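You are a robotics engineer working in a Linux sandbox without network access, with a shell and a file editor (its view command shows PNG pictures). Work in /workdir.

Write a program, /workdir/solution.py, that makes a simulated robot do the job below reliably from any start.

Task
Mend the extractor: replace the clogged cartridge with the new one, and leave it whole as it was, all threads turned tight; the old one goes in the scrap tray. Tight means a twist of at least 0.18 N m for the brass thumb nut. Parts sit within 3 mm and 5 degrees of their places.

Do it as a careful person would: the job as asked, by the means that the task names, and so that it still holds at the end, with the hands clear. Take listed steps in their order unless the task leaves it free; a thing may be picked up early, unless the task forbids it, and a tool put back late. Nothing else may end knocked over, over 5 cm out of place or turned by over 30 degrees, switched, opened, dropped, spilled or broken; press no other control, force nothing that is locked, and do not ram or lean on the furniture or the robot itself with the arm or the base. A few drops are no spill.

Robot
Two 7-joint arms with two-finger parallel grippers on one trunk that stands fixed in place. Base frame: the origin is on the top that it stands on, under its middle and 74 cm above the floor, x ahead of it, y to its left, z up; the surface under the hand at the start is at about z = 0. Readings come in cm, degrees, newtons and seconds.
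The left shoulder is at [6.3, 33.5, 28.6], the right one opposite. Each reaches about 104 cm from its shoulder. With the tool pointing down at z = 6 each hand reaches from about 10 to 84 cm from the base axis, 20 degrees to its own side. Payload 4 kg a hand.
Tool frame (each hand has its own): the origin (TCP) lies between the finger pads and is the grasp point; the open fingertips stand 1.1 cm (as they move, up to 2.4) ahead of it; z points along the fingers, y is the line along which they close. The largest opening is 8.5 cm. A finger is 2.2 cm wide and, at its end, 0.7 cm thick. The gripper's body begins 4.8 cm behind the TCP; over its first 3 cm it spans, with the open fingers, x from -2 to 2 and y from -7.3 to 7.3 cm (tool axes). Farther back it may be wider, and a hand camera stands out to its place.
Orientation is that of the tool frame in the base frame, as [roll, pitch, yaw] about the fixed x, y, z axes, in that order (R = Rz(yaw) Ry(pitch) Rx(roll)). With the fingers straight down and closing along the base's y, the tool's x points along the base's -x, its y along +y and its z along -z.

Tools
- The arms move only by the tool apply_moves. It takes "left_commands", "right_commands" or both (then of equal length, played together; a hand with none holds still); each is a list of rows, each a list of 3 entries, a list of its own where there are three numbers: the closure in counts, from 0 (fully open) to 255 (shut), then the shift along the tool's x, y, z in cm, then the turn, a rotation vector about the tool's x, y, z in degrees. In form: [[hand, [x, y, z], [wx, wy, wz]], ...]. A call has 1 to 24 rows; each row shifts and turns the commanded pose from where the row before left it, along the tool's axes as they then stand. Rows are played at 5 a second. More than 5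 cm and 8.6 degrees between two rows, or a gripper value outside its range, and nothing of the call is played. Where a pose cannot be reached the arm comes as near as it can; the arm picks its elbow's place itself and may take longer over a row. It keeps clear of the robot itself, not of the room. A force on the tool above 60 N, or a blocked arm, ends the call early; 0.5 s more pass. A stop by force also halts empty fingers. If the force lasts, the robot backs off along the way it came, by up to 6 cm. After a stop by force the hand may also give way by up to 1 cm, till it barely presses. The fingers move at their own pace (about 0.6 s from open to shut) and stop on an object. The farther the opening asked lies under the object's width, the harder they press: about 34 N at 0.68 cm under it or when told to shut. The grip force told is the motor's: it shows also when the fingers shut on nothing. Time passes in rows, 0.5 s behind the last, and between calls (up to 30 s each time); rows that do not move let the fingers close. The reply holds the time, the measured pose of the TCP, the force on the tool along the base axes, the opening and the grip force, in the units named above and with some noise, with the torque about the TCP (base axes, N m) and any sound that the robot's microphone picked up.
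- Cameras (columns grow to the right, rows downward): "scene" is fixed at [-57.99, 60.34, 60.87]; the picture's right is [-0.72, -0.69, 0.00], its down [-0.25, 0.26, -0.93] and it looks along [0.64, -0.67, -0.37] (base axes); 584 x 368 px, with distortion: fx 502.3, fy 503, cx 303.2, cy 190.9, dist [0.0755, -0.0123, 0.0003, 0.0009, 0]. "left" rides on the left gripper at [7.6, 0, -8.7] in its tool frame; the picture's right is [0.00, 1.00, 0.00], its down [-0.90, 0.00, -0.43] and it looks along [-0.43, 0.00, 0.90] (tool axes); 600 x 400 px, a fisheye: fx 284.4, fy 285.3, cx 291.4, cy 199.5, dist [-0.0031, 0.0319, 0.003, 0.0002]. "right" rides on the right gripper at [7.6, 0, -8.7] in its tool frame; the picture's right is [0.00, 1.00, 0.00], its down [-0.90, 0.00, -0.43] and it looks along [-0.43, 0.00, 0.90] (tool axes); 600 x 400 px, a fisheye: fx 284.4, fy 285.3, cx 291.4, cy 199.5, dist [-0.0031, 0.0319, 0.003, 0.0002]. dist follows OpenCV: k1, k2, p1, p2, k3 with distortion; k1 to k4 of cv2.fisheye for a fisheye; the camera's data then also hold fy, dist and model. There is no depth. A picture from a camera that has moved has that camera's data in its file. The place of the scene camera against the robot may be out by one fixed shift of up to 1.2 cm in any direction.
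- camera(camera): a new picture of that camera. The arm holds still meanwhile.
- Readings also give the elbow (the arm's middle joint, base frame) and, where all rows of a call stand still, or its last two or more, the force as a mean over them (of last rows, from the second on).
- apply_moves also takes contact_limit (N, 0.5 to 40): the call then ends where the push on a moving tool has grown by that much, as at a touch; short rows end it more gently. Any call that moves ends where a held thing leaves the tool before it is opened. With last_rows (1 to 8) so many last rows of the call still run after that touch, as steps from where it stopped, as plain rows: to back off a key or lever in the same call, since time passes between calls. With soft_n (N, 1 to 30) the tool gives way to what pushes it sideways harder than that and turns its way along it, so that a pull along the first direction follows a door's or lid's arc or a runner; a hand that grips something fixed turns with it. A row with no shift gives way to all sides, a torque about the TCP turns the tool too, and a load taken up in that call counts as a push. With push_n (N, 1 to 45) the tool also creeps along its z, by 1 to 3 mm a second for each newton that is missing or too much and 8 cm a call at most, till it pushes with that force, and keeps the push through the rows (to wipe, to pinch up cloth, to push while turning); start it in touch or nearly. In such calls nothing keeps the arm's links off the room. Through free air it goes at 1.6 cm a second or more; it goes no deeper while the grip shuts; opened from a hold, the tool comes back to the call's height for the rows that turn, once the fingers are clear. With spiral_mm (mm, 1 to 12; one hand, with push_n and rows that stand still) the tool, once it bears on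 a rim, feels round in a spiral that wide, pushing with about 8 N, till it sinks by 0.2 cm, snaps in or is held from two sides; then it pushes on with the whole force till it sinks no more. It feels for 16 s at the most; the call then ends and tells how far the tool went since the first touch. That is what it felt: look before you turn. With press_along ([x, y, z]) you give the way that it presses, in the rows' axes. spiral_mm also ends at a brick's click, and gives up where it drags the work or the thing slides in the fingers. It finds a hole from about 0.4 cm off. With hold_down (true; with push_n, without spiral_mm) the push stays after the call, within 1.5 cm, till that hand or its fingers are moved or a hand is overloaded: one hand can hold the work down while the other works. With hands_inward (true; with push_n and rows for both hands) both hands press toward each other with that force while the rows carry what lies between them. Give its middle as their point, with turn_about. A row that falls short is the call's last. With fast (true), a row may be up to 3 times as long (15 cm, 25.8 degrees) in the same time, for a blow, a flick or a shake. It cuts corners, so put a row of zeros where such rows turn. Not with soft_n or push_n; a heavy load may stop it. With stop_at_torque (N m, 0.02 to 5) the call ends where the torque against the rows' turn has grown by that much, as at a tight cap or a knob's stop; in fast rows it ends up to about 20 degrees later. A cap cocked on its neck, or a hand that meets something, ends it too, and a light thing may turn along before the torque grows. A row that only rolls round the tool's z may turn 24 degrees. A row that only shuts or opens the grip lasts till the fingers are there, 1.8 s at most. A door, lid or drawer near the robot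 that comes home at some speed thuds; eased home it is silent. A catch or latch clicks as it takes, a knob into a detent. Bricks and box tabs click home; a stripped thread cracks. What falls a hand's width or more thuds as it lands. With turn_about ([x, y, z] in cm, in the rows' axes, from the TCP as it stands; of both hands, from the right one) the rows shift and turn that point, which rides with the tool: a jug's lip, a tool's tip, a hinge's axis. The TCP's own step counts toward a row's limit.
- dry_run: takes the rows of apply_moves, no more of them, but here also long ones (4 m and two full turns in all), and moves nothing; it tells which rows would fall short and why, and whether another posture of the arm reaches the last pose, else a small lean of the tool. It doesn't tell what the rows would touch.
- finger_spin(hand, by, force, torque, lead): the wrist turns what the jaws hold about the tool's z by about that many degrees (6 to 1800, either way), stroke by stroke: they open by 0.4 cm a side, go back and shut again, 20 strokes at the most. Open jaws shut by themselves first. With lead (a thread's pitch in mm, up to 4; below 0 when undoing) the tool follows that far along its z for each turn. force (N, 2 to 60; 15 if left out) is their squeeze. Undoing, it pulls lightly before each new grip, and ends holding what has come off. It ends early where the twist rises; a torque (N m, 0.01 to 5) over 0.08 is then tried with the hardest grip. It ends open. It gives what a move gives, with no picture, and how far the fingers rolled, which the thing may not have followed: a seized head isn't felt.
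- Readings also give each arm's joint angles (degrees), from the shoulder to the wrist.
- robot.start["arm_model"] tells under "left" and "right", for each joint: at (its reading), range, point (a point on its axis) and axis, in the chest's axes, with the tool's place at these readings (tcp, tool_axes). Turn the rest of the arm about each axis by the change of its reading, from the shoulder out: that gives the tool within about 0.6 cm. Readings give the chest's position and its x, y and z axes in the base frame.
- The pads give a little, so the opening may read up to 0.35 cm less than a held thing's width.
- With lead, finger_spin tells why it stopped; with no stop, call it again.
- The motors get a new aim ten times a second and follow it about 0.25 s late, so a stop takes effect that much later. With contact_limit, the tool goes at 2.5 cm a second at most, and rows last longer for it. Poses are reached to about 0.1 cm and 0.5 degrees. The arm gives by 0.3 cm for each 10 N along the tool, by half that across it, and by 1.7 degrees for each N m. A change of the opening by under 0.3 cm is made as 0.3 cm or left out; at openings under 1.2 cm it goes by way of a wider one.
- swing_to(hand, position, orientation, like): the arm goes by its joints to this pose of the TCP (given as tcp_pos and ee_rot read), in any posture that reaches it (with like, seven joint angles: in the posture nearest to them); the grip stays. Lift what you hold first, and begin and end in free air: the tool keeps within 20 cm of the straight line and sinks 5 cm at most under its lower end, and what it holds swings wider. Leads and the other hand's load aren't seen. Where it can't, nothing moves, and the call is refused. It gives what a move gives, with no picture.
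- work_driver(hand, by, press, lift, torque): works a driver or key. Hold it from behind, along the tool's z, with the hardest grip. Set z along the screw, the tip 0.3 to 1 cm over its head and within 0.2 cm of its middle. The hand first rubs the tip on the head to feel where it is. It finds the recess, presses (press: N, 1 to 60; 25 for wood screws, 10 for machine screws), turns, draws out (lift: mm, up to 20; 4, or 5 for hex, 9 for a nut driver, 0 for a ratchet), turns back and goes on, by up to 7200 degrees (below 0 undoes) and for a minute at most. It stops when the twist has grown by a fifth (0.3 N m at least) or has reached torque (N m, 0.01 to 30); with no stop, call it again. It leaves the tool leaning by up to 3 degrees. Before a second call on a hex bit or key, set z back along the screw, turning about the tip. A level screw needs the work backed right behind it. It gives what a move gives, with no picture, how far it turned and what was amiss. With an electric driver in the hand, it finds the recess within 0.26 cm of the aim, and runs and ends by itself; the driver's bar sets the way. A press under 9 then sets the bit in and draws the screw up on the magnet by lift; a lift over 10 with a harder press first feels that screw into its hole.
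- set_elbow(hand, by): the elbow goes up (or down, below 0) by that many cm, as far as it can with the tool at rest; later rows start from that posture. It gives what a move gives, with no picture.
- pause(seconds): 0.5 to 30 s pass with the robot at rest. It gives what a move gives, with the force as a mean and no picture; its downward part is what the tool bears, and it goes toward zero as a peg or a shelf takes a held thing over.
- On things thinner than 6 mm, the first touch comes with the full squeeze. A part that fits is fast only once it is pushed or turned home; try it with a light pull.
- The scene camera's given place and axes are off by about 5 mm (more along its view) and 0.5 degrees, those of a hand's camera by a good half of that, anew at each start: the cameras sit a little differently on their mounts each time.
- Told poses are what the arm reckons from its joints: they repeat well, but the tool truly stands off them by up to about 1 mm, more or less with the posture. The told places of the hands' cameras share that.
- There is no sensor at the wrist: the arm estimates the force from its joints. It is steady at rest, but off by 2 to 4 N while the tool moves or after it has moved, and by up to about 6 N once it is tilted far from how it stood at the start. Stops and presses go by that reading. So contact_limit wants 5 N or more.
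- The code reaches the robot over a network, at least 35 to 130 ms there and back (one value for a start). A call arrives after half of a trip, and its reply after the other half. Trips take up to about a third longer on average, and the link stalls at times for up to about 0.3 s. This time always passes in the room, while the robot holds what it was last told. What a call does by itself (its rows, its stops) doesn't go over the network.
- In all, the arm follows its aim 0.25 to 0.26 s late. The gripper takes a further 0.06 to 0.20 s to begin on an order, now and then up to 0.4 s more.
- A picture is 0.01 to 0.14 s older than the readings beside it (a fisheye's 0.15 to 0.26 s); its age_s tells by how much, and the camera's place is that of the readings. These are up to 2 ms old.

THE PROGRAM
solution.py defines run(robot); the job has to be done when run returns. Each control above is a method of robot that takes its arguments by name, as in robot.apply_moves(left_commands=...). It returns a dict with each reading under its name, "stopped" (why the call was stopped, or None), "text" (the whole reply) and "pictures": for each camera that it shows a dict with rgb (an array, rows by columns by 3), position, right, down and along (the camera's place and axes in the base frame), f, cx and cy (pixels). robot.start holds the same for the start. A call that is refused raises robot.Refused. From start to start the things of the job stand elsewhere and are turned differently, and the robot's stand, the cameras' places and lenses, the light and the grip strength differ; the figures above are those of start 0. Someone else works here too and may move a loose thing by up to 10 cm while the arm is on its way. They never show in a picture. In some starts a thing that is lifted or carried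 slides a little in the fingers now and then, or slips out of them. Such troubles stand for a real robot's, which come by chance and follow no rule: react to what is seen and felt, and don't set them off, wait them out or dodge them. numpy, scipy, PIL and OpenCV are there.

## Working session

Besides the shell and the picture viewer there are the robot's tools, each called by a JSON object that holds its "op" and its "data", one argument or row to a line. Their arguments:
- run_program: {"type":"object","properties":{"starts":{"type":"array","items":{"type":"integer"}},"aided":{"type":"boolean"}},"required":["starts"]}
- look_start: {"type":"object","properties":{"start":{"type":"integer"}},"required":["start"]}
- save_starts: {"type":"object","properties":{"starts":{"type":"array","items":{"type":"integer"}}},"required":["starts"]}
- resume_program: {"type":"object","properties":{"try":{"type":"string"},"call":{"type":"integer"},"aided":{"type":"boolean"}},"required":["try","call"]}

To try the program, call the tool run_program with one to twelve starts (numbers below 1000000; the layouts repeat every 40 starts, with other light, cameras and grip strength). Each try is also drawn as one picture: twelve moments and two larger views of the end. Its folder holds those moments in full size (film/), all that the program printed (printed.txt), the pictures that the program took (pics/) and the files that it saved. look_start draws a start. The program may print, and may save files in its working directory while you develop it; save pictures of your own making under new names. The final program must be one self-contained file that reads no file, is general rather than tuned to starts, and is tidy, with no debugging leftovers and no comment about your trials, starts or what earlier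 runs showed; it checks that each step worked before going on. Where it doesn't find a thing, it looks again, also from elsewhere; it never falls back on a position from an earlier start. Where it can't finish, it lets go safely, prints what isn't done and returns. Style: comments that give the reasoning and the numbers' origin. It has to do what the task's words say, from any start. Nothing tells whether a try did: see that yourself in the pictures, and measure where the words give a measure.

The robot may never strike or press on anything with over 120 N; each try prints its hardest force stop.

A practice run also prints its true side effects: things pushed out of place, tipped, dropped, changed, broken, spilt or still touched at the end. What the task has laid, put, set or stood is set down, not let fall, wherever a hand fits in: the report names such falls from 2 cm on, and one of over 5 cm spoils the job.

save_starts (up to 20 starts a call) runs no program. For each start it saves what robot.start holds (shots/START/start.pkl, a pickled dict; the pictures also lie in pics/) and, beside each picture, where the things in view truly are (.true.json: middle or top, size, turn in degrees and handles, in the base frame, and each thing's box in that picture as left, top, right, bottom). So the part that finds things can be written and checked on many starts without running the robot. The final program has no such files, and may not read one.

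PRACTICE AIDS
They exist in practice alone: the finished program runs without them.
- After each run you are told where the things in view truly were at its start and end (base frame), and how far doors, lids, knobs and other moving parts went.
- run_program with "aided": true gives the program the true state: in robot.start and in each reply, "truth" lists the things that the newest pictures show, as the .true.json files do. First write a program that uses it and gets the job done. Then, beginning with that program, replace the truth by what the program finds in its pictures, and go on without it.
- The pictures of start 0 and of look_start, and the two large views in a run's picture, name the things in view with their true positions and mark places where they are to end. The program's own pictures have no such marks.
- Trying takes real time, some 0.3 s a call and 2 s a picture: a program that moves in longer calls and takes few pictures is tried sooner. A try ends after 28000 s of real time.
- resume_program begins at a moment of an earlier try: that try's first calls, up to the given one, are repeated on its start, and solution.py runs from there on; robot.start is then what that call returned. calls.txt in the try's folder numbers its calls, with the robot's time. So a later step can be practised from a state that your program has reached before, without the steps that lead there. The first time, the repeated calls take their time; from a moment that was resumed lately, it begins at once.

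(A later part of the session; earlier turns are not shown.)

```bash
cd /workdir && cat dev/src/c_vision.py
```

```text
# ------------------------------------------------------------------------------ vision

def colour_maps(rgb):
    """How much each pixel looks like each of COLOURS (0 to 1), and the table's own colour.

    Light and colour cast vary, so a pixel is judged against the table, the commonest
    brown of the picture, by the logarithms of red/green, blue/green and brightness.
    On that scale grey lies at (-0.26, 0.38), green at (-0.75, -0.05), blue at (-0.6, 0.9),
    red at (0.8, 0.3), brass at (-0.05, -0.5) and the clogged bed at (-0.14, 0.12).
    """
    smooth = cv2.GaussianBlur(rgb, (0, 0), 0.7) + 6     # + 6 calms the grain of dark pixels
    logs = np.log(np.dstack([smooth[..., 0] / smooth[..., 1], smooth[..., 2] / smooth[..., 1],
                             smooth.mean(2)]))
    red, blue, light = logs.reshape(-1, 3).T
    browns = [np.arange(0.14, 0.46, 0.02), np.arange(-0.66, -0.24, 0.02)]
    counts, reds, blues = np.histogram2d(red[light > 4], blue[light > 4], browns)
    i, j = np.unravel_index(ndimage.gaussian_filter(counts, 1).argmax(), counts.shape)
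    on_table = (abs(red - reds[i]) < 0.06) & (abs(blue - blues[j]) < 0.09) & (light > 4)
    if not on_table.any():
        on_table = light >= np.median(light)
    logs -= np.median(logs.reshape(-1, 3)[on_table], axis=0)
    red, blue, light = np.moveaxis(logs, 2, 0)
    grey = ramp(blue, 0.15, 0.28) * ramp(blue, 0.65, 0.52) * ramp(abs(red + 0.27), 0.22, 0.1)
    # Brass that mirrors a lamp turns pale, but stays yellower than white.
    gleam = ramp(light, 0.4, 0.55) * ramp(red + blue, 0.07, 0)
    brass = np.maximum(ramp(red + blue, -0.12, -0.28) * ramp(red, -0.48, -0.38), gleam)
    brass[rgb.min(2) > 225] = 0.5       # in full glare there is no telling
    wide_red, wide_blue, wide_light = np.moveaxis(cv2.GaussianBlur(logs, (0, 0), 1.5), 2, 0)
    speckle = cv2.medianBlur(abs(light - wide_light), 5)
    maps = {
        'table': (ramp(abs(blue + 1.4 * red), 0.22, 0.12) * ramp(red, -0.15, -0.09)
                  * ramp(red, 0.28, 0.18) * ramp(light, 0.6, 0.45)),
        'black': grey * ramp(light, 0.1, -0.1),
        'white': grey * ramp(light, -0.2, 0.05),
        'green': ramp(red, -0.36, -0.52) * ramp(blue, 0.45, 0.3),
        'blue': ramp(blue, 0.52, 0.7),
        'red': ramp(red, 0.3, 0.5),
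        'brass': brass,
        'olive': (ramp(abs(wide_red + 0.145), 0.085, 0.05) * ramp(abs(wide_blue - 0.1), 0.2, 0.12)
                  * ramp(cv2.GaussianBlur(speckle, (0, 0), 2), 0.008, 0.016))}
    # Where brown meets white, the blend passes for olive in lines up to 5 pixels wide.
    maps['olive'] = cv2.morphologyEx(cv2.medianBlur(maps['olive'], 5), cv2.MORPH_OPEN,
                                     np.ones((7, 7)))
    table = np.median(rgb.reshape(-1, 3)[on_table], axis=0)
    return np.array([maps[name] for name in COLOURS]), table


class View:
    """One picture of a hand's fisheye camera."""

    def __init__(self, picture, hand):
        self.hand = hand
        self.told = np.eye(4)
        self.told[:3] = np.array([picture[key] for key in ('right', 'down', 'along', 'position')]).T
        self.focal = np.array([picture['f'], picture['fy']])
        self.centre = np.array([picture['cx'], picture['cy']])
        self.distortion = np.r_[np.asarray(picture['dist'])[::-1], 1]
        self.rgb = np.asarray(picture['rgb'], np.float32)
        self.clear = self._clear_pixels(hand.opening)
        maps, self.table = colour_maps(self.rgb)
        self.votes = (2 * maps - 1) * self.clear    # from -1 to 1; hidden pixels abstain

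    def _clear_pixels(self, opening):
        """The pixels inside the lens's circle that the gripper doesn't cover."""
        rows, columns = self.rgb.shape[:2]
        clear = np.zeros((rows, columns), np.uint8)
        cv2.circle(clear, tuple(int(c) for c in self.centre), int(1.08 * self.focal[0]), 1, -1)
        # The fingers swing on arcs: as they open, their tips draw back from 2.4 to 1.1.
        gap, tip = opening / 2, 2.4 - 1.3 * (opening / 8.5) ** 2.5
        pad = [(x, y, z) for x in (-1.1, 1.0) for y in (gap, gap + 0.9)
               for z in (tip, tip - 3.9)]
        link = [(x, y, z) for x in (-1.5, 1.2) for y, z in (
            (gap + 0.2, tip - 3.9), (gap + 2.2, tip - 4.3), (6.6, -7.4), (0.3, -8.0))]
        body = mirrored((2.2, 4.0, -6.3), (3.8, 4.0, -9.0))
        # The camera's place and axes in the tool frame, as the robot's data give them.
        eye, axes = (7.6, 0, -8.7), np.array([[0, 1, 0], [-0.903, 0, -0.43], [-0.43, 0, 0.903]])
        for points, side in itertools.product((pad, link, body), (1, -1)):
            pixels = self._pixels((np.multiply(points, (1, side, 1)) - eye) @ axes.T)
            cv2.fillConvexPoly(clear, cv2.convexHull(pixels.astype(np.int32)), 0)
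        clear[[0, -1]] = clear[:, [0, -1]] = 0
        return cv2.erode(clear, np.ones((5, 5), np.uint8)).astype(np.float32)

    def _pixels(self, points):
        radial = np.hypot(points[..., 0], points[..., 1]) + 1e-9
        angle = np.arctan2(radial, points[..., 2])
        bent = angle * np.polyval(self.distortion, angle * angle)
        return points[..., :2] * (bent / radial)[..., None] * self.focal + self.centre

    @property
    def camera(self):
        return self.told @ self.hand.mount

    def project(self, points, camera=None):
        camera = self.camera if camera is None else camera
        return self._pixels((points - camera[:3, 3]) @ camera[:3, :3])

    def lookup(self, points):
        """The rows and columns of the pixels that show the points."""
        pixels = np.clip(self.project(points) + 0.5, 0, np.array(self.clear.shape[::-1]) - 1)
        return pixels[..., 1].astype(int), pixels[..., 0].astype(int)

    def contrast(self, name):
        """A picture in which things of that colour are brighter than what is round them."""
        red, green, blue = np.moveaxis(self.rgb, 2, 0)
        light = self.rgb.mean(2)
        if name == 'brass':
            # Yellower than the table or, where it gleams, more than half as bright again.
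            return np.maximum(green * self.table[2] / self.table[1] - blue,
                              0.5 * green - 0.75 * self.table[1])
        return {'black': -red, 'light': light, 'white': blue, 'green': green - (red + blue) / 2,
                'blue': blue - red, 'red': red - green,
                'brown': 120 * np.log((red + 6) / (green + 6))}[name]

    def hidden(self, points, things):
        """Which points lie behind one of the things, given as (shape, pose). A point well
        inside a thing lies in its hollow and shows unless the rim is in the way."""
        eye = self.camera[:3, 3]
        behind = np.zeros(len(points), bool)
        for shape, where in things:
            for x, y, radius, bottom, top in shape.solids:
                count = 1 + int(np.ceil((top - bottom) / 1.2))
                axis = placed(where, np.linspace((x, y, bottom), (x, y, top), count))
                inside = ((np.linalg.norm((points - axis[0])[:, :2], axis=1) < radius - 0.9)
                          & (points[:, 2] > axis[0, 2] - 0.3))
                for middle in axis:
                    share = (middle[2] - points[:, 2]) / (eye[2] - points[:, 2])
                    miss = np.linalg.norm(points + share[:, None] * (eye - points) - middle, axis=1)
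                    behind |= ((middle[2] > points[:, 2] + 0.6)
                               & np.where(inside, miss > radius - 1.4, miss < radius + 0.25))
        return behind

    def silhouette(self, points):
        """A mask of the pixels that the convex hull of the points covers."""
        corners = cv2.convexHull((16 * self.project(points)).astype(np.int32))
        return cv2.fillConvexPoly(np.zeros(self.clear.shape, np.uint8), corners, 1, shift=4) > 0


def match(shape, views, poses):
    """How well the shape's colours fit at each pose, from -1 to 1. Only the two best
    views count, since something may stand in the way of the others."""
    scores = []
    for batch in np.array_split(poses, 1 + len(poses) // 4000):
        points = placed(batch, shape.points)
        each = [view.votes[(shape.colours,) + view.lookup(points)] @ shape.weights
                for view in views]
        scores.append(np.sort(each, axis=0)[-2:].mean(0))
    return np.concatenate(scores)


def climb(shape, views, start, spread, frame=None):
    """The pose round `start` whose colours match best, and its match (cross-entropy search).

    spread: how far to look in each of the six directions of nudges(), about `frame`.
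    """
    frame = start if frame is None else frame
    rest = np.linalg.inv(frame) @ start
    spread = np.asarray(spread, float)
    random = np.random.default_rng(0)
    mean, steps = np.zeros(6), random.normal(size=(600, 6)) * spread
    for _ in range(9):
        # A slight pull toward the start settles what the colours leave open.
        doubt = 0.003 * ((steps / (spread + 1e-9)) ** 2).sum(1)
        scores = match(shape, views, frame @ nudges(steps) @ rest) - doubt
        best = steps[np.argsort(scores)[-30:]]
        mean = best.mean(0)
        steps = mean + random.normal(size=(300, 30)) @ (best - mean) * 1.3 / np.sqrt(30)
    found = frame @ nudges(mean) @ rest
    return found, match(shape, views, found[None])[0]


def sweep(shape, views, low, high, z=0.0, count=5):
    """Search a rectangle of the table for the shape lying level at height z.

    Returns up to `count` different finds as (pose, match), the best first.
    """
    step = np.clip(shape.radius / 6, 0.5, 1.5)
    yaws = np.arange(0, shape.period or 1, 15 if shape.period > 90 else 22.5)
    places = np.mgrid[low[0]:high[0]:step, low[1]:high[1]:step].reshape(2, -1).T
    steps = np.zeros((len(places), len(yaws), 6))
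    steps[..., :2], steps[..., 2], steps[..., 5] = places[:, None], z, yaws
    poses = nudges(steps.reshape(-1, 6))
    scores = match(shape, views, poses)
    finds = []
    while len(finds) < count and scores.max() > -1:
        start = poses[scores.argmax()]
        scores[np.linalg.norm(poses[:, :2, 3] - start[:2, 3], axis=1) < shape.radius * 0.7] = -1
        finds.append(climb(shape, views, start, (step, step, 0, 0, 0, 8 if shape.period else 0)))
    return sorted(finds, key=lambda find: -find[1])


def find_edges(shape, view, where, reach, things):
    """Look for the shape's outlines up to `reach` pixels from where they should be.

    Returns the outline points that are in sight (in the shape's frame), the pixel found
    for each, the outline's normal there, and whether an edge was found at all.
    """
    eye = placed(np.linalg.inv(where), view.camera[None, :3, 3])[0]
    offsets = np.arange(-reach - 1, reach + 1.01, 0.25)
    found = []
    for wall in shape.walls:
        # Where the camera sees the face of a wall, its colour ends at the foot, else at the top.
        facing = ((eye - wall.points) * wall.normals).sum(1) > 0
        local = wall.points + np.outer(np.where(facing, wall.low, wall.high), (0, 0, 1))
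        points = placed(where, local)
        pixels = view.project(points)
        tangents = np.cross(wall.normals, (0, 0, 1))
        along = view.project(placed(where, local + 0.01 * tangents)) - pixels
        along /= np.linalg.norm(along, axis=1, keepdims=True)
        across = along[:, ::-1] * (1, -1)
        outward = view.project(placed(where, local + 0.01 * wall.normals)) - pixels
        across *= np.sign((across * outward).sum(1))[:, None]
        lines = pixels[:, None] + offsets[:, None] * across[:, None]

        def read(image, shift=0):
            spots = (lines + shift * along[:, None]).astype(np.float32)
            return cv2.remap(image, spots[..., 0], spots[..., 1], cv2.INTER_LINEAR)

        image = view.contrast(wall.contrast)
        profile = np.mean([read(image, shift) for shift in (-1, 0, 1)], axis=0)
        fall = -ndimage.gaussian_filter1d(profile, 3, axis=1, order=1, mode='nearest') * 4
        peak = (fall * np.exp(-0.5 * (offsets / (1.2 * reach)) ** 2))[:, 4:-4].argmax(1) + 4
        index = np.arange(len(peak))
        for _ in range(3):      # from the weighted maximum up to the true one
            before, top, after = (fall[index, peak + k] for k in (-1, 0, 1))
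            uphill = np.sign(after - before).astype(int) * (np.maximum(before, after) > top)
            peak = np.clip(peak + uphill, 1, len(offsets) - 2)
        before, top, after = (fall[index, peak + k] for k in (-1, 0, 1))
        vertex = np.clip((after - before) / (2 * top - before - after + 1e-6), -1, 1)
        shift = offsets[peak] + 0.125 * vertex      # of a parabola through the three samples
        in_sight = (read(view.clear).min(1) > 0.5) & ~view.hidden(points, things)
        # Grain makes slopes of about 1 grey level a pixel.
        found.append([values[in_sight] for values in (
            local, pixels + shift[:, None] * across, across, (top > 2.0) & (abs(shift) < reach))])
    return [np.concatenate(values) for values in zip(*found)]


def fit(shape, views, start, spread, frame=None, things=(), wide=False, calibrate=False):
    """Fit the shape's outlines to the edges in the views.

    spread: how far the pose may be from `start`, as in climb(); 0 keeps a direction fixed.
    things: what may hide a part of the outlines.
    wide:   begin with edges up to 12 pixels away instead of 6.
    With calibrate, the way the camera sits on its mount is fitted too and kept.
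    Returns the pose and the share of the outline in sight that lies on an edge.
    """
    frame = start if frame is None else frame
    rest = np.linalg.inv(frame) @ start
    hand = views[0].hand
    # The told place of a hand's camera is off by about 0.3 cm and 0.3 degrees.
    spread = np.r_[spread, np.full(6, 0.3 if calibrate else 0)]
    free = np.flatnonzero(spread)
    state = np.zeros(12)

    def misses(state, edges):
        where = frame @ nudges(state[:6]) @ rest
        cameras = [view.told @ nudges(state[6:]) if calibrate else None for view in views]
        return np.concatenate([
            ((view.project(placed(where, local), camera) - pixels) * across).sum(1)
            for view, camera, (local, pixels, across, _) in zip(views, cameras, edges)])

    for reach in ((12, 8) if wide else ()) + (6, 4, 3, 3):
        where = frame @ nudges(state[:6]) @ rest
        edges = [find_edges(shape, view, where, reach, things) for view in views]
        seen = np.concatenate([edge[3] for edge in edges])
        if seen.sum() < 8:
            return start, 0.0
        for _ in range(3):
            miss = misses(state, edges)
            slopes = np.array([(misses(state + 1e-3 * np.eye(12)[k], edges) - miss) / 1e-3
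                               for k in free]).T
            # Robust weights. Neighbouring points err alike, so each is good to 1 pixel only.
            weights = seen / (1 + (miss / (0.33 * reach)) ** 2) ** 2
            prior = spread[free] ** -2.0
            state[free] -= np.linalg.solve(slopes.T * weights @ slopes + np.diag(prior),
                                           slopes.T @ (weights * miss) + prior * state[free])
        if calibrate:
            hand.mount = nudges(state[6:])
    return frame @ nudges(state[:6]) @ rest, np.mean(seen & (abs(misses(state, edges)) < 1.5))


def track(shape, views, start, spread, frame=None, things=()):
    """As fit(), for a thing that is probably still at `start` but may have shifted a little."""
    best = fit(shape, views, start, spread, frame, things)
    if best[1] < 0.85:
        rough, _ = climb(shape, views, start, np.multiply(spread, 1.5), frame)
        others = [fit(shape, views, rough, spread, frame, things, wide) for wide in (False, True)]
        best = max([best] + others, key=lambda result: result[1])
    return best


def fit_nut(views, head, floor):
    """The pose of a fallen nut whose head is roughly at the given point.

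    It may stand on its collar or its head or, facing any way, lie on its rim or on the
    edges of both collar and head. Its silhouette is laid over the brass in the views, and
    its bore over the dark spot in it. The collar mostly hides behind the head, so only on
    a floor of known height (else None) is it certain which way up the nut is.
    """
    darkness = [
        1 - cv2.GaussianBlur(red, (0, 0), 2) / (cv2.medianBlur(red.astype(np.uint8), 21) + 6.0)
        for red in (view.rgb[..., 0] for view in views)]

    def uncovered(where):
        foot, middle, top = placed(where, np.outer((0, NUT.hold, 1.5), (0, 0, 1)))
        bore = foot if foot[2] > top[2] else top
        # Far away it would cover nothing at all, so it is kept near the given point.
        total = 1000 * max(np.linalg.norm(middle - head) - 1.5, 0)
        for view, dark in zip(views, darkness):
            head_mask, collar_mask = (view.silhouette(placed(where, piece)) for piece in NUT_PIECES)
            total -= view.votes[COLOURS.index('brass')][head_mask | collar_mask].sum()
            # A nut covers some 1200 pixels; the bore is given about a fifth of that weight.
            total -= 500 * ndimage.map_coordinates(dark, view.project(bore)[::-1, None], order=1)[0]
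        return total

    # The height is that of the head's middle; both edges touch the floor at a lean of 41.
    finds = []
    for yaw, lean, height in [(0, 0, 1.0), (0, 180, 0.5)] + [
            (yaw, lean, 1.25) for yaw in range(0, 360, 45) for lean in (41, 90)]:
        def lying(state):
            place = np.r_[state[:2], state[2] if floor is None else floor + height]
            return pose(place, state[3], lean) @ pose((0, 0, -NUT.hold))

        simplex = np.r_[head, yaw] + np.vstack([np.zeros(4), np.diag([0.4, 0.4, 0.4, 20])])
        result = optimize.minimize(
            lambda state: uncovered(lying(state)), simplex[0], method='Nelder-Mead',
            options={'initial_simplex': simplex, 'maxfev': 200})
        finds.append((result.fun, lying(result.x)))
    return min(finds, key=lambda find: find[0])[1]
```

View /tmp/end.png

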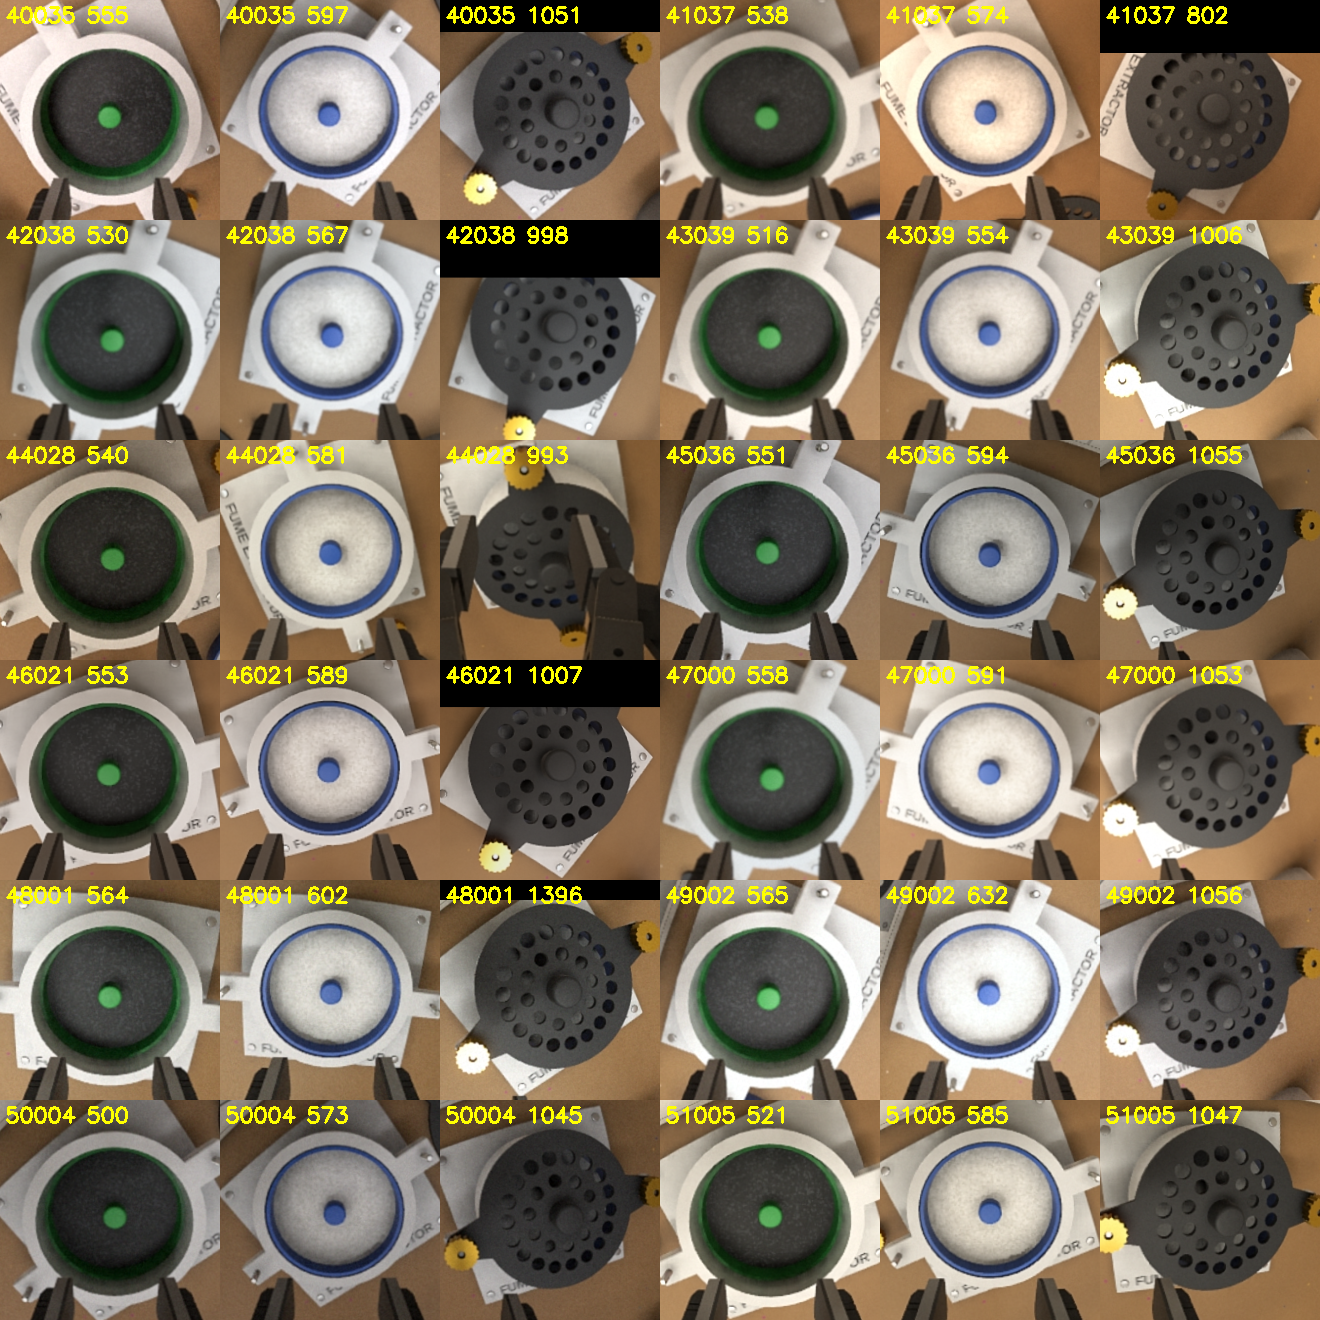

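```bash
cd /workdir && cat dev/src/f_job.py
```

```text
# --------------------------------------------------------------------------------- job

ASIDE, IN_TRAY, IN_PLACE = 'on the table', 'in the scrap tray', 'in its place'
CARRY_HEIGHT = 3.8      # just over the tray and the loose parts, so that a slip is a short fall
LOOK_HEIGHT = 14.0      # from here a dish shows whole above the fingertips
CLOSE_HEIGHT = 10.0     # for a look at a nut
APPROACH = 5.0          # the last look before a grip is taken from this far back
STROKE = 45             # a nut is turned from this far on one side of the bearing to the other
TIGHT = 0.18            # the twist asked for
TWIST_DOUBT = 0.17      # of one measurement of it: a bias of 0.03 and twice its scatter of 0.07
REST_RADIUS = 26.0      # from the shoulder to an idle hand: about the least that is comfortable
# The hand's greatest leans. Beyond the first its camera would touch the table; the second
# is a right angle from there.
LEAN_OUT, LEAN_BACK = 38, -52


def hand_frame(point, yaw, lean, back=HOLD_AHEAD):
    """The hand's pose that aims at a point from `back` away."""
    return pose(point, yaw, lean) @ pose((0, 0, back))


def resting(hand, swing):
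    """The pose of an idle hand, high up and `swing` degrees out from straight ahead."""
    above_shoulder = pose(np.r_[hand.shoulder[:2], TRANSIT_HEIGHT], swing * hand.outward)
    return above_shoulder @ pose((REST_RADIUS, 0, 0))


def hold_point(shape, where):
    return placed(where, np.array([[0, 0, shape.hold]]))[0]


def holding(shape, where, yaw, lean):
    """The hand's pose on a part. The fingertips are 2.2 wide, so a corner of them dips when
    the hand leans; it takes hold so much higher that this corner stays 0.2 off the floor."""
    point = hold_point(shape, where)
    floor = placed(where, shape.hull)[:, 2].min() if shape is NUT else point[2] - 0.95
    dip = 0.6 * np.cos(np.radians(lean)) + 1.1 * abs(np.sin(np.radians(lean)))
    point[2] = max(point[2], floor + 0.2 + dip)
    return hand_frame(point, yaw, lean)


def entry_height(shape):
    """Where a part's foot first meets the extractor on its way in."""
    return STUD_TOP if shape in (NUT, GRILLE) else HOUSING_TOP


def restings(shape, grasp):
    """The ways to lay a load down, as (the hand's lean, the load's angle from upright).

    A nut that was found on its rim or its head is turned over by right angles. Let go
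    within 20 degrees of one of these attitudes, it settles into it. One that had to be
    taken by its faces or askew can only be moved to a better place.
    """
    if shape is NUT and abs(grasp[1, 2]) > 0.2:
        return [(0, 90)]
    axis = np.degrees(np.arctan2(grasp[0, 2], grasp[2, 2]))
    return [(np.clip(angle - axis, LEAN_BACK, LEAN_OUT), angle)
            for angle in (range(-180, 181, 90) if shape is NUT else [0])
            if shape is not NUT or LEAN_BACK - 20 < angle - axis < LEAN_OUT + 20]


class Job:
    def __init__(self, robot):
        self.hands = [Hand(robot, 'left'), Hand(robot, 'right')]
        self.hand = None        # the one at work; the other keeps out of its way
        self.table = None
        self.blocked = []       # (shape, pose) where a part found no table to rest on
        self.extractor = Thing('extractor', OPEN_EXTRACTOR)
        self.tray = Thing('scrap tray', TRAY)
        self.new = Thing('new cartridge', NEW_CARTRIDGE, pose((0, 0, PLATE_TOP)))
        self.old = Thing('old cartridge', OLD_CARTRIDGE, pose((0, 0, PLATE_TOP)))
        self.prefilter = Thing('prefilter', PREFILTER, pose((0, 0, 3.4)))
        self.grille = Thing('grille', GRILLE, pose((0, 0, HOUSING_TOP)))
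        self.nuts = [Thing(name, NUT, pose((x, 0, 6.2)))
                     for name, x in (('first nut', STUD_X), ('second nut', -STUD_X))]
        self.loose = [self.tray, self.new, self.old, self.prefilter, self.grille] + self.nuts

    def steps(self):
        """The whole job, as (what is done, how)."""
        def bring(part, goal):
            return f'put the {part.name} {goal}', lambda: self.bring(part, goal)

        return ([('find the things', self.survey)]
                + [bring(part, ASIDE) for part in self.nuts + [self.grille, self.prefilter]]
                + [bring(self.old, IN_TRAY)]
                + [bring(part, IN_PLACE) for part in [self.new, self.prefilter, self.grille]]
                + [bring(nut, IN_PLACE) for nut in self.nuts]
                + [('see that the old cartridge is still in the tray',
                    lambda: self.bring(self.old, IN_TRAY))])

    # What stands where

    def seat(self, part):
        return self.extractor.pose @ part.seat

    def things(self, but=None):
        """(shape, pose) of all that stands on the table."""
        return [(thing.shape, thing.pose) for thing in [self.extractor] + self.loose
                if thing is not but and all(thing is not hand.load for hand in self.hands)]

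    def is_mounted(self, part):
        """Whether the part is in the housing or on its stud, if not yet all the way down."""
        seat = self.seat(part)
        above = part.pose[2, 3] - seat[2, 3]
        return part.sure and apart(part.pose, seat) < 0.5 and -0.4 < above < 1.0

    def pitfalls(self, part):
        """A map of where the part had better not be carried. A nut that slipped out over
        the tray or a dish would lie where the fingers hardly fit."""
        hollow = [(thing.shape, thing.pose)
                  for thing in (self.tray, self.new, self.old, self.prefilter)
                  if part in self.nuts and apart(thing.pose, self.extractor.pose) > 3]
        return self.table.heights(hollow, 3) > 0

    def goal_pose(self, part, goal):
        return lifted(self.tray.pose, TRAY_FLOOR) if goal == IN_TRAY else self.seat(part)

    def has_arrived(self, part, goal):
        """The limits keep within the task's 0.3 cm and 5 degrees."""
        if goal == IN_PLACE and part.shape is NUT:
            return part.tight
        if goal == ASIDE:
            return part.sure and part.pose[2, 3] < 0.3 and tilt(part.pose) < 4
        offset = np.linalg.inv(self.goal_pose(part, goal)) @ part.pose
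        if tilt(offset) > 4 or abs(offset[2, 3]) > 0.3:
            return False
        if goal == IN_TRAY:
            return np.abs(offset[:2, 3]).max() < 2.5    # the room that a dish has in the tray
        turned = part.shape.period and abs(wrap(2 * angles(offset)[0])) / 2
        return np.hypot(*offset[:2, 3]) < 0.3 and turned < 2

    # Getting about

    def survey(self):
        """Look over the table from high up, and from more places while something is missing."""
        for hand in self.hands:
            hand.rise_to(TRANSIT_HEIGHT - 2)
        # The hand that stands farther in goes to its own side first and so makes room.
        views = []
        for hand in sorted(self.hands, key=lambda hand: hand.outward * hand.frame[1, 3]):
            self.rest(hand)
            views.append(hand.look())
        wanted = {self.extractor: WHOLE_EXTRACTOR, self.new: NEW_CARTRIDGE, self.tray: TRAY}
        # As (x, y, yaw) for the left hand: the table's middle, its sides, its far edge.
        for places in ([(28, 10, 0), (46, 14, -20)], [(34, 44, -30), (22, 2, -40)],
                       [(56, 30, 0), (40, 0, 60)]):
            for hand in self.hands:
                for x, y, yaw in places:
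                    hand.move(pose((x, y * hand.outward, TRANSIT_HEIGHT), yaw * hand.outward), 4)
                    views.append(hand.look())
                self.rest(hand)
            for thing, shape in wanted.items():
                where, score = sweep(shape, views, (0, -85), (70, 85))[0]
                thing.pose = where if score > 0.5 else None
            missing = [thing.name for thing in wanted if thing.pose is None]
            if not missing:
                break
        else:
            raise GiveUp('not found: ' + ', '.join(missing))
        for part in [self.old, self.prefilter, self.grille] + self.nuts:
            part.pose = self.seat(part)
        self.table = Table(views, [(thing.shape, thing.pose) for thing in wanted], self.hands)

    def rest(self, hand):
        """Take a hand up and to its own side."""
        path = hand.course(lifted(hand.frame, max(0, TRANSIT_HEIGHT - 2 - hand.frame[2, 3])))
        hand.follow(hand.reachable(path), 4)
        hand.follow(hand.course(resting(hand, 0), 4), 4.5)
        hand.raise_elbow()

    def make_room(self, target):
        """Have the idle arm rest where the working hand and its wrist can come to the target."""
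        idle = next(hand for hand in self.hands if hand is not self.hand)
        tcp_and_wrist = placed(target, np.array([(0, 0, 0), (0, 0, WRIST_TO_TCP)]))
        ways = tcp_and_wrist[:, :2] - idle.shoulder[:2]
        # Two hands with their cameras need 24 between them, if the shoulder leaves as much.
        needed = np.minimum(24, np.linalg.norm(ways, axis=1) - 2)

        def leaves_room(frame):
            tip = frame[:2, 3] - idle.shoulder[:2]
            nearest = np.outer(np.clip(ways @ tip / (tip @ tip), 0, 1), tip)
            return (np.linalg.norm(ways - nearest, axis=1) > needed).all()

        def is_safe(frame):     # a wall stands 10 beyond the table's end
            farthest = (placed(frame, HAND_HULL)[:, 1] * idle.outward).max()
            return farthest < self.table.ends[idle.outward] + 7 and idle.strain(frame) < 20

        if idle.frame[2, 3] < TRANSIT_HEIGHT - 1:
            self.rest(idle)
        if leaves_room(idle.frame):
            return
        frames = [resting(idle, swing) for swing in range(10, 91, 10)]
        frames = [resting(idle, 0), *itertools.takewhile(is_safe, frames)]
        frame = next(filter(leaves_room, frames), frames[-1])
        if apart(frame, idle.frame) > 1.5:
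            idle.feel_way_to(frame, 4)

    def travel(self, target):
        """Take the working hand and its load to the target, low but clear of all things.

        Of a straight route and some bowed ones the cheapest is taken. The cost is its length
        and what else makes a slip worse: height, the table's edge, and hollows below.
        """
        hand = self.hand
        self.make_room(target)
        ground = np.maximum(self.table.heights(self.things(), 1.5), self.table.tall)
        hull, step = HAND_HULL, 3.5
        if hand.load:
            hull, step = np.vstack([hull, placed(hand.grasp, hand.load.shape.hull)]), 1.8
        ground, pitfalls = np.maximum(ground + 0.9, CARRY_HEIGHT), self.pitfalls(hand.load)
        routes = []
        for bulge in (0, 5, -5, 10, -10, 16, -16):
            path = hand.reachable(hand.course(target, step * 0.8, bulge))
            points = np.array([placed(pose(point[:3] * (1, 1, 0), *point[3:]), hull)
                               for point in path])
            needed = (self.table.at(ground, points) - points[..., 2]).max(1)
            needed = ndimage.maximum_filter1d(needed, 3)
            needed[[0, -1]] = np.maximum(needed[[0, -1]], path[[0, -1], 2])
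            # Climb before an obstacle and sink after it, by at most 1 in 1.
            along = np.r_[0, np.cumsum(np.linalg.norm(np.diff(path[:, :2], axis=0), axis=1))]
            heights = (needed - abs(along - along[:, None])).max(1)
            cruise = heights if hand.load else np.maximum(heights, path[:, 2])
            cramped = np.maximum(12 - self.table.at(self.table.clearance, path), 0)
            grazing = np.maximum(2.5 - hand.leeway(points), 0)
            length = along[-1] * (1 + 3 * self.table.at(pitfalls, path).mean())
            routes.append((length + 3 * heights.max() + 3 * cramped.max() + 20 * grazing.max(),
                           len(routes), np.c_[path[:, :2], cruise, path[:, 3:]]))
        path = hand.reachable(min(routes)[2])
        if path[0, 2] > hand.frame[2, 3] + 0.3:
            hand.feel_way_to(lifted(hand.frame, path[0, 2] - hand.frame[2, 3]))
        path[0] = hand.course(target)[0]
        hand.follow(path, step * 1.3)
        hand.raise_elbow()
        hand.feel_way_to(target)

    def vantage(self, hand, point, twist=0, height=LOOK_HEIGHT):
        """The easiest pose from which the hand looks at a point, as (strain, pose)."""
        frames = hand_frame(point, hand.bearing(point) + twist, np.arange(-30, 37, 3), height)
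        ground = np.maximum(self.table.tall, EXTRACTOR_TOP)
        lifts = np.maximum(1 - self.table.headroom(ground, frames), 0)
        frames[:, 2, 3] += lifts
        strains = hand.strain(frames) + lifts
        return strains.min(), frames[strains.argmin()]

    def look_at(self, point, twist=0, height=LOOK_HEIGHT):
        strain, frame = self.vantage(self.hand, point, twist, height)
        if np.isinf(strain):
            raise Mishap(f'the {self.hand.name} hand finds no place to look from')
        self.travel(frame)
        return self.hand.look()

    def look_around(self, point, height, twists=(-60, 0, 60)):
        """Views of a point by whichever hand has it easier. Of three sides, one may be
        hidden or in glare and the other two still tell the depth."""
        def strains(hand):
            return np.array([self.vantage(hand, point, twist, height)[0] for twist in twists])

        def effort(hand):       # changing hands counts as much as a lean of 10 degrees
            return np.minimum(strains(hand), 50).mean() + 5 * (hand is not self.hand)

        hand = min(self.hands, key=effort)
        possible = [twist for twist, strain in zip(twists, strains(hand)) if strain < 50]
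        if possible:
            self.work_with(hand)
        return [self.look_at(point, twist, height) for twist in possible]

    def work_with(self, hand):
        """Make this the working hand. The first time, it learns how its camera really sits,
        from the extractor's outlines seen from several sides and heights."""
        self.hand = hand
        if hand.closure != READY:
            hand.grip(READY)
        middle = self.extractor.pose[:3, 3] + (0, 0, HOUSING_TOP)
        if hand.calibrated or self.vantage(hand, middle)[0] > 15:
            return
        toward = pose(yaw=hand.bearing(middle))[:3, :3]
        stations = [(middle + toward @ offset, twist, height) for offset, twist, height in (
            ((0, 0, 0), 0, 20), ((0, 3, 0), 55, 12), ((-3, 0, 0), 0, 10), ((0, -3, 0), -55, 12))]
        views = [self.look_at(*station) for station in stations
                 if self.vantage(hand, *station)[0] < 20]
        where, share = fit(self.extractor_shape(), views, self.extractor.pose, (1, 1, 0, 0, 0, 3),
                           things=self.hiding(), wide=True, calibrate=True)
        if share < 0.5:
            raise Mishap("the extractor's outlines don't fit the pictures")
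        hand.calibrated = True
        self.move_extractor(where)

    # Seeing

    def hiding(self, but=None):
        """(shape, pose) of all that can stand in the way of a view."""
        things = [(HOUSING, self.extractor.pose)] + self.things(but)[1:]
        hand = self.hand
        if hand.load not in (None, but):
< truncated lines 295-558 >
...           strain = np.max([hand.strain(lifted(stage, up))
                                 for stage in stages for up in (0, 5)], axis=0)
                cost = (detour + 3 * strain + 2 * abs(angle) + 3 * np.maximum(9 - margin, 0)
                        + 5 * np.maximum((14 if angle else 4) - gap, 0))
                cost[(gap < 0.8) | (margin < 1.5) | (headroom < -0.01)] = np.inf
                options.append((cost.min(), len(options), frames[cost.argmin()]))
        if np.isinf(min(options)[0]):
            raise Mishap(f'there is no room to lay the {part.name} down')
        return min(options)[2]

    # Handling

    def bring(self, part, goal):
        """Look, pick up and put down, until the look shows the part at its goal."""
        for attempt in range(20):
            try:
                if not attempt:
                    self.work_with(self.choose_grasp(part, goal)[0])
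                if goal == IN_TRAY:
                    self.locate(self.tray)
                if not part.tight:
                    self.locate(part)
                if self.has_arrived(part, goal):
                    return
                hand, turn, lean = self.choose_grasp(part, goal)
                self.work_with(hand)
                self.pick_up(part, turn, lean)
                self.put_down(part, goal)
            except Mishap as mishap:
                print(mishap)
                self.let_go()
        raise GiveUp(f"the {part.name} can't be put {goal}")

    def let_go(self):
        """Set down whatever the working hand holds, open it and draw it back."""
        hand = self.hand
        try:
            if hand.load:
                hand.shift(3, 0.5, contact_limit=10)
                self.put_aside(hand.load, ASIDE)
        except Mishap as mishap:
            print(mishap)
        try:
            if hand.load:
                hand.load.pose, hand.load.sure = hand.frame @ hand.grasp, False
                hand.lower(hand.load.pose[2, 3] + 0.5, 0.3)
            hand.release()
            hand.shift(max(LOOK_HEIGHT - hand.frame[2, 3], 3), 1)
            hand.raise_elbow()
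        except Mishap as mishap:
            print(mishap)

    def pick_up(self, part, turn, lean):
        hand = self.hand

        def failure(text):      # the part has to be sought again, and taken in another way
            part.sure = False
            hand.failures.append((hand.frame, 10))
            return Mishap(text)

        # Look once more from close by: somebody may have moved it meanwhile.
        self.travel(self.grasp_frame(part, turn, lean) @ pose((0, 0, APPROACH)))
        view = hand.look()
        if self.is_mounted(part):
            self.sight_extractor(view)
        if part.shape is NUT and self.is_mounted(part):
            part.pose = pose(np.r_[self.seat(part)[:2, 3], part.pose[2, 3]])
        elif part.sure and not self.confirm(part, view):
            raise failure(f'the {part.name} is no longer where it was')
        frame = self.grasp_frame(part, turn, lean)
        hand.settle(frame @ pose((0, 0, APPROACH)), 0.06)
        hand.move(frame, 0.3, contact_limit=TOUCH)
        if hand.frame[2, 3] > frame[2, 3] + 0.4:
            raise failure(f'the fingers met something above the {part.name}')
        hand.settle(frame, 0.06)
        if part.shape is NUT and self.is_mounted(part):
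            self.unscrew(part)
        else:
            hand.grip(SHUT)
        # The pads give by up to 0.35.
        if hand.opening < THINNEST or part.sure and abs(hand.opening - part.shape.width) > 0.35:
            raise failure(f'the fingers missed the {part.name}')
        # Closing has brought it midway between the pads.
        hand.load, hand.grasp = part, np.linalg.inv(hand.frame) @ part.pose
        hand.grasp[1, 3] -= hold_point(part.shape, hand.grasp)[1]
        way = np.array([0, 0, 1.5])
        if self.is_mounted(part):       # straight up, out of the housing or off the studs
            way[2] = max(entry_height(part.shape) + 0.9 - part.pose[2, 3], 1.5)
        elif part.shape is NUT and part.pose[2, 3] < 2.5:       # out from under the lugs
            outward = (hold_point(NUT, part.pose) - self.extractor.pose[:3, 3]) * (1, 1, 0)
            way = way / 2 + outward * max(12.5 / np.linalg.norm(outward) - 1, 0)
        if hand.move(pose(way) @ hand.frame, 0.4, contact_limit=12):
            hand.release()
            raise failure(f'the {part.name} is stuck')
        self.inspect_load()

    def put_down(self, part, goal):
        hand = self.hand
        strain, _ = self.delivery(hand, part.shape, hand.grasp, self.goal_pose(part, goal))
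        if goal == ASIDE or not part.sure or np.isinf(strain):
            self.put_aside(part, goal)
        elif goal == IN_TRAY:
            self.put_in_tray(part)
        else:
            self.insert(part)

    def set_down(self, floor):
        """Lower the load until it is felt to rest at this height, and leave it there."""
        hand, part = self.hand, self.hand.load

        def gap():
            return placed(hand.frame @ hand.grasp, part.shape.hull)[:, 2].min() - floor

        if hand.lower(gap() - 0.8, 0.4) < 0.3:
            hand.lower(gap() + 0.8)
        where = hand.frame @ hand.grasp
        if abs(gap()) > (0.5 if part.sure else 0.9):
            self.blocked.append((part.shape, pose(where[:3, 3] * (1, 1, 0))))
            raise Mishap(f'the {part.name} finds nothing level to rest on')
        part.sure = part.sure and tilt(where) < 10
        part.pose = pose(np.r_[where[:2, 3], floor], angles(where)[0]) if part.sure else where
        hand.release()
        hand.shift(3, 1)

    def put_aside(self, part, goal):
        hand = self.hand
        # Room is scarce, so the nuts keep off the spots that the big parts are going to need.
        reserved = []
        for big in (self.grille, self.prefilter):
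            if part.shape is NUT and self.is_mounted(big):
                taker, turn, lean = self.choose_grasp(big, ASIDE)
                grasp = np.linalg.inv(self.grasp_frame(big, turn, lean)) @ big.pose
                spot = self.parking(big, ASIDE, taker, grasp, reserved) @ grasp
                reserved.append((big.shape, spot))
        frame = lifted(self.parking(part, goal, hand, hand.grasp, reserved), CARRY_HEIGHT)
        # Leaning far back while it turns, the wrist could flip over: one after the other.
        yaw, lean, _ = angles(frame)
        upright = hand_frame((frame @ pose((0, 0, -HOLD_AHEAD)))[:3, 3], yaw, 0)
        if lean < -20:
            self.travel(upright)
        self.travel(frame)
        self.inspect_load()
        self.set_down(0)
        if lean < -20:
            hand.move(upright)

    def aim_at(self, target, height):
        """The hand's pose that has its load at this height above the target."""
        hand = self.hand
        strain, frame = self.delivery(hand, hand.load.shape, hand.grasp, target)
        if np.isinf(strain):
            raise Mishap(f'the {hand.load.name} has slid too far in the fingers')
        return lifted(frame, height)

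    def put_in_tray(self, part):
        hand = self.hand
        target = self.goal_pose(part, IN_TRAY)
        self.travel(self.aim_at(target, CARRY_HEIGHT))
        view = self.inspect_load()
        # The load hides too much of the tray to measure it, but a move would show: where
        # red is expected and where it is seen overlap by 0.9, and by 0.5 if it is 3 off.
        red = view.votes[COLOURS.index('red')]
        red = red * ~view.silhouette(placed(hand.frame @ hand.grasp, part.shape.hull * 1.04))
        inside, around = (view.silhouette(placed(self.tray.pose, TRAY_EDGES * (size, size, 1)))
                          for size in (1, 1.6))
        if (inside & (red > 0)).sum() < 0.62 * (inside & (red < 0) | around & (red > 0)).sum():
            raise Mishap('the scrap tray is no longer where it was')
        hand.feel_way_to(self.aim_at(target, CARRY_HEIGHT))
        self.set_down(TRAY_FLOOR)

    def insert(self, part):
        """Put the load into the housing or onto the studs, which leave it about 0.1 of play."""
        hand = self.hand
        entry = entry_height(part.shape)
        bottom = THREAD_TOP if part.shape is NUT else part.seat[2, 3]

        def aim(foot):
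            return self.aim_at(self.seat(part), foot - part.seat[2, 3])

        def foot():
            return (hand.frame @ hand.grasp)[2, 3]

        self.travel(aim(entry + 1.0))
        for attempt in range(4):
            # The part and the extractor show in the same picture, so most errors cancel.
            for _ in range(3):
                before = aim(entry + 0.5)
                self.sight_extractor(self.inspect_load())
                hand.settle(aim(entry + 0.5))
                change = placed(before, HAND_HULL) - placed(aim(entry + 0.5), HAND_HULL)
                if np.abs(change).max() < 0.4:
                    break
            hand.lower(foot() - entry + 0.7, 0.1)
            if foot() > entry - 0.3 and (attempt or part.shape is NUT):
                hand.feel_for_hole()
            if foot() < entry - 0.3:
                hand.lower(max(foot() - bottom, 0) + 0.3, 0.2)
                if part.shape is NUT:
                    hand.start_thread(0.15 + 0.05 * attempt)
                if hand.is_held_fast() if part.shape is NUT else foot() < bottom + 0.25:
                    part.pose = lifted(self.seat(part), bottom - part.seat[2, 3])
                    hand.load = None
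                    if part.shape is NUT:
                        self.screw_on(part)
                    hand.release()
                    hand.rise_to(entry + 5, 1)
                    if part.shape is NUT:
                        self.check_seated(part)
                    return
            hand.shift(entry + 1.0 - foot(), 0.4)
        part.sure = False
        raise Mishap(f"the {part.name} won't go into its place")

    # Turning the nuts. The hand turns about the stud itself, so it may lean meanwhile.

    def stroke(self, nut, closure, twist, lean):
        """Set the fingers, then turn round the stud to `twist` from the bearing."""
        hand = self.hand
        # Rows count from the commanded pose, and a gripped nut holds the hand a little off it.
        here = hand.aim if hand.closure >= FIRMLY else hand.frame
        if closure != hand.closure:
            hand.grip(closure)
            self.centre(nut)
        target = holding(NUT, nut.pose, hand.bearing(nut.pose[:3, 3]) + twist, lean)
        start, end = hand.course(target, here=here)
        path = np.linspace(start, end, 2 + int(np.abs(end - start)[3:].sum() / 8))
        arc = np.array([holding(NUT, nut.pose, *turn)[:3, 3] for turn in path[:, 3:5]])
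        path[:, :3] = arc + np.outer(np.linspace(1, 0, len(path)), start[:3] - arc[0])
        hand.follow(path, 2)
        self.centre(nut)

    def centre(self, nut):
        """The arm gives until a gripped nut is midway between the pads. Felt in two
        directions, this puts the stud right to about 0.02."""
        hand = self.hand
        if hand.closure >= FIRMLY and hand.opening > NUT.width - 0.3:
            aside = hold_point(NUT, np.linalg.inv(hand.frame) @ nut.pose)[1]
            nut.pose[:2, 3] -= aside * hand.frame[:2, 1]

    def unscrew(self, nut):
        """Turn the nut until a light pull lifts it; it stays in the fingers."""
        hand = self.hand
        _, lean = self.turning(hand, nut)
        for _ in range(10 * 180 // STROKE):     # the thread has a good 6 turns
            self.stroke(nut, OFF_NUT, -STROKE, lean)
            nut.pose[2, 3] = min(nut.pose[2, 3] + PITCH * STROKE / 180, THREAD_TOP)
            self.stroke(nut, SHUT, STROKE, lean)
            if abs(hand.opening - NUT.width) > 0.35:
                return
            if nut.pose[2, 3] > THREAD_TOP - 1.5 * PITCH and not hand.is_held_fast():
                nut.pose[2, 3] += 0.35
                return
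            hand.raise_elbow()
        raise Mishap(f"the {nut.name} doesn't come off")

    def screw_on(self, nut):
        """Run the nut down and tighten it. The grip limits the twist, so the thread is safe."""
        hand = self.hand
        _, lean = self.turning(hand, nut)
        seated = nut.seat[2, 3]
        twists = []
        for _ in range(9 * 180 // STROKE):
            self.stroke(nut, OFF_NUT, STROKE, lean)
            nut.pose[2, 3] = max(nut.pose[2, 3] - PITCH * STROKE / 180, seated)
            self.stroke(nut, FIRMLY, -STROKE, lean)
            hand.raise_elbow()
            if nut.pose[2, 3] < seated + 0.1 * PITCH:
                # If it has stopped but the twist is in doubt, grip harder and take the mean.
                twist = self.twist_borne(nut, SHUT if twists else FIRMLY, lean)
                twists = twists + [twist] if twist else []
                if twists and np.mean(twists) > TIGHT + TWIST_DOUBT / np.sqrt(len(twists)):
                    print(f'the {nut.name} bears a twist of {np.mean(twists):.2f} N m')
                    return
        raise Mishap(f"the {nut.name} doesn't tighten")

    def twist_borne(self, nut, grip, lean):
        """Turn on by small steps; returns the twist under which the nut stands still, or 0.

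        Pads that slip round the nut ride over its ridges, which opens them by 0.2. The
        torque reading scatters by 0.1 and has an offset that depends on the way the joints
        turn, so the open hand makes the same turn for comparison.
        """
        hand = self.hand

        def turn(closure):
            self.stroke(nut, OFF_NUT, STROKE, lean)
            readings = []
            for twist in range(STROKE - 5, -STROKE, -5):
                self.stroke(nut, closure, twist, lean)
                readings.append((hand.opening, hand.reading('wrist_torque')[2]))
            return np.array(readings).T

        openings, torques = turn(grip)
        if (openings - np.minimum.accumulate(openings)).max() < 0.1:
            return 0
        return np.sort(torques)[-3:].mean() - turn(OFF_NUT)[1].mean()

    def check_seated(self, nut):
        """A nut that binds on its way down would feel tight too, so measure its height."""
        views = self.look_around(hold_point(NUT, nut.pose), CLOSE_HEIGHT)
        nut.pose, share = fit(NUT, views, nut.pose, (0.3, 0.3, 0.5, 0, 0, 0),
                              things=self.hiding(nut), wide=True)
        nut.tight = share > 0.5 and nut.pose[2, 3] < nut.seat[2, 3] + 0.3


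def run(robot):
    job = Job(robot)
    steps = job.steps()
    try:
        while steps:
            steps[0][1]()
            print('done:', steps.pop(0)[0])
    except Exception as trouble:    # whatever it is, the hands have to end up empty and clear
        print(f'Stopped: {trouble}. Not done: ' + '; '.join(name for name, _ in steps))
        if job.hand:
            job.let_go()
    if job.hand:
        try:
            job.rest(job.hand)
        except Mishap as mishap:
            print(mishap)
```

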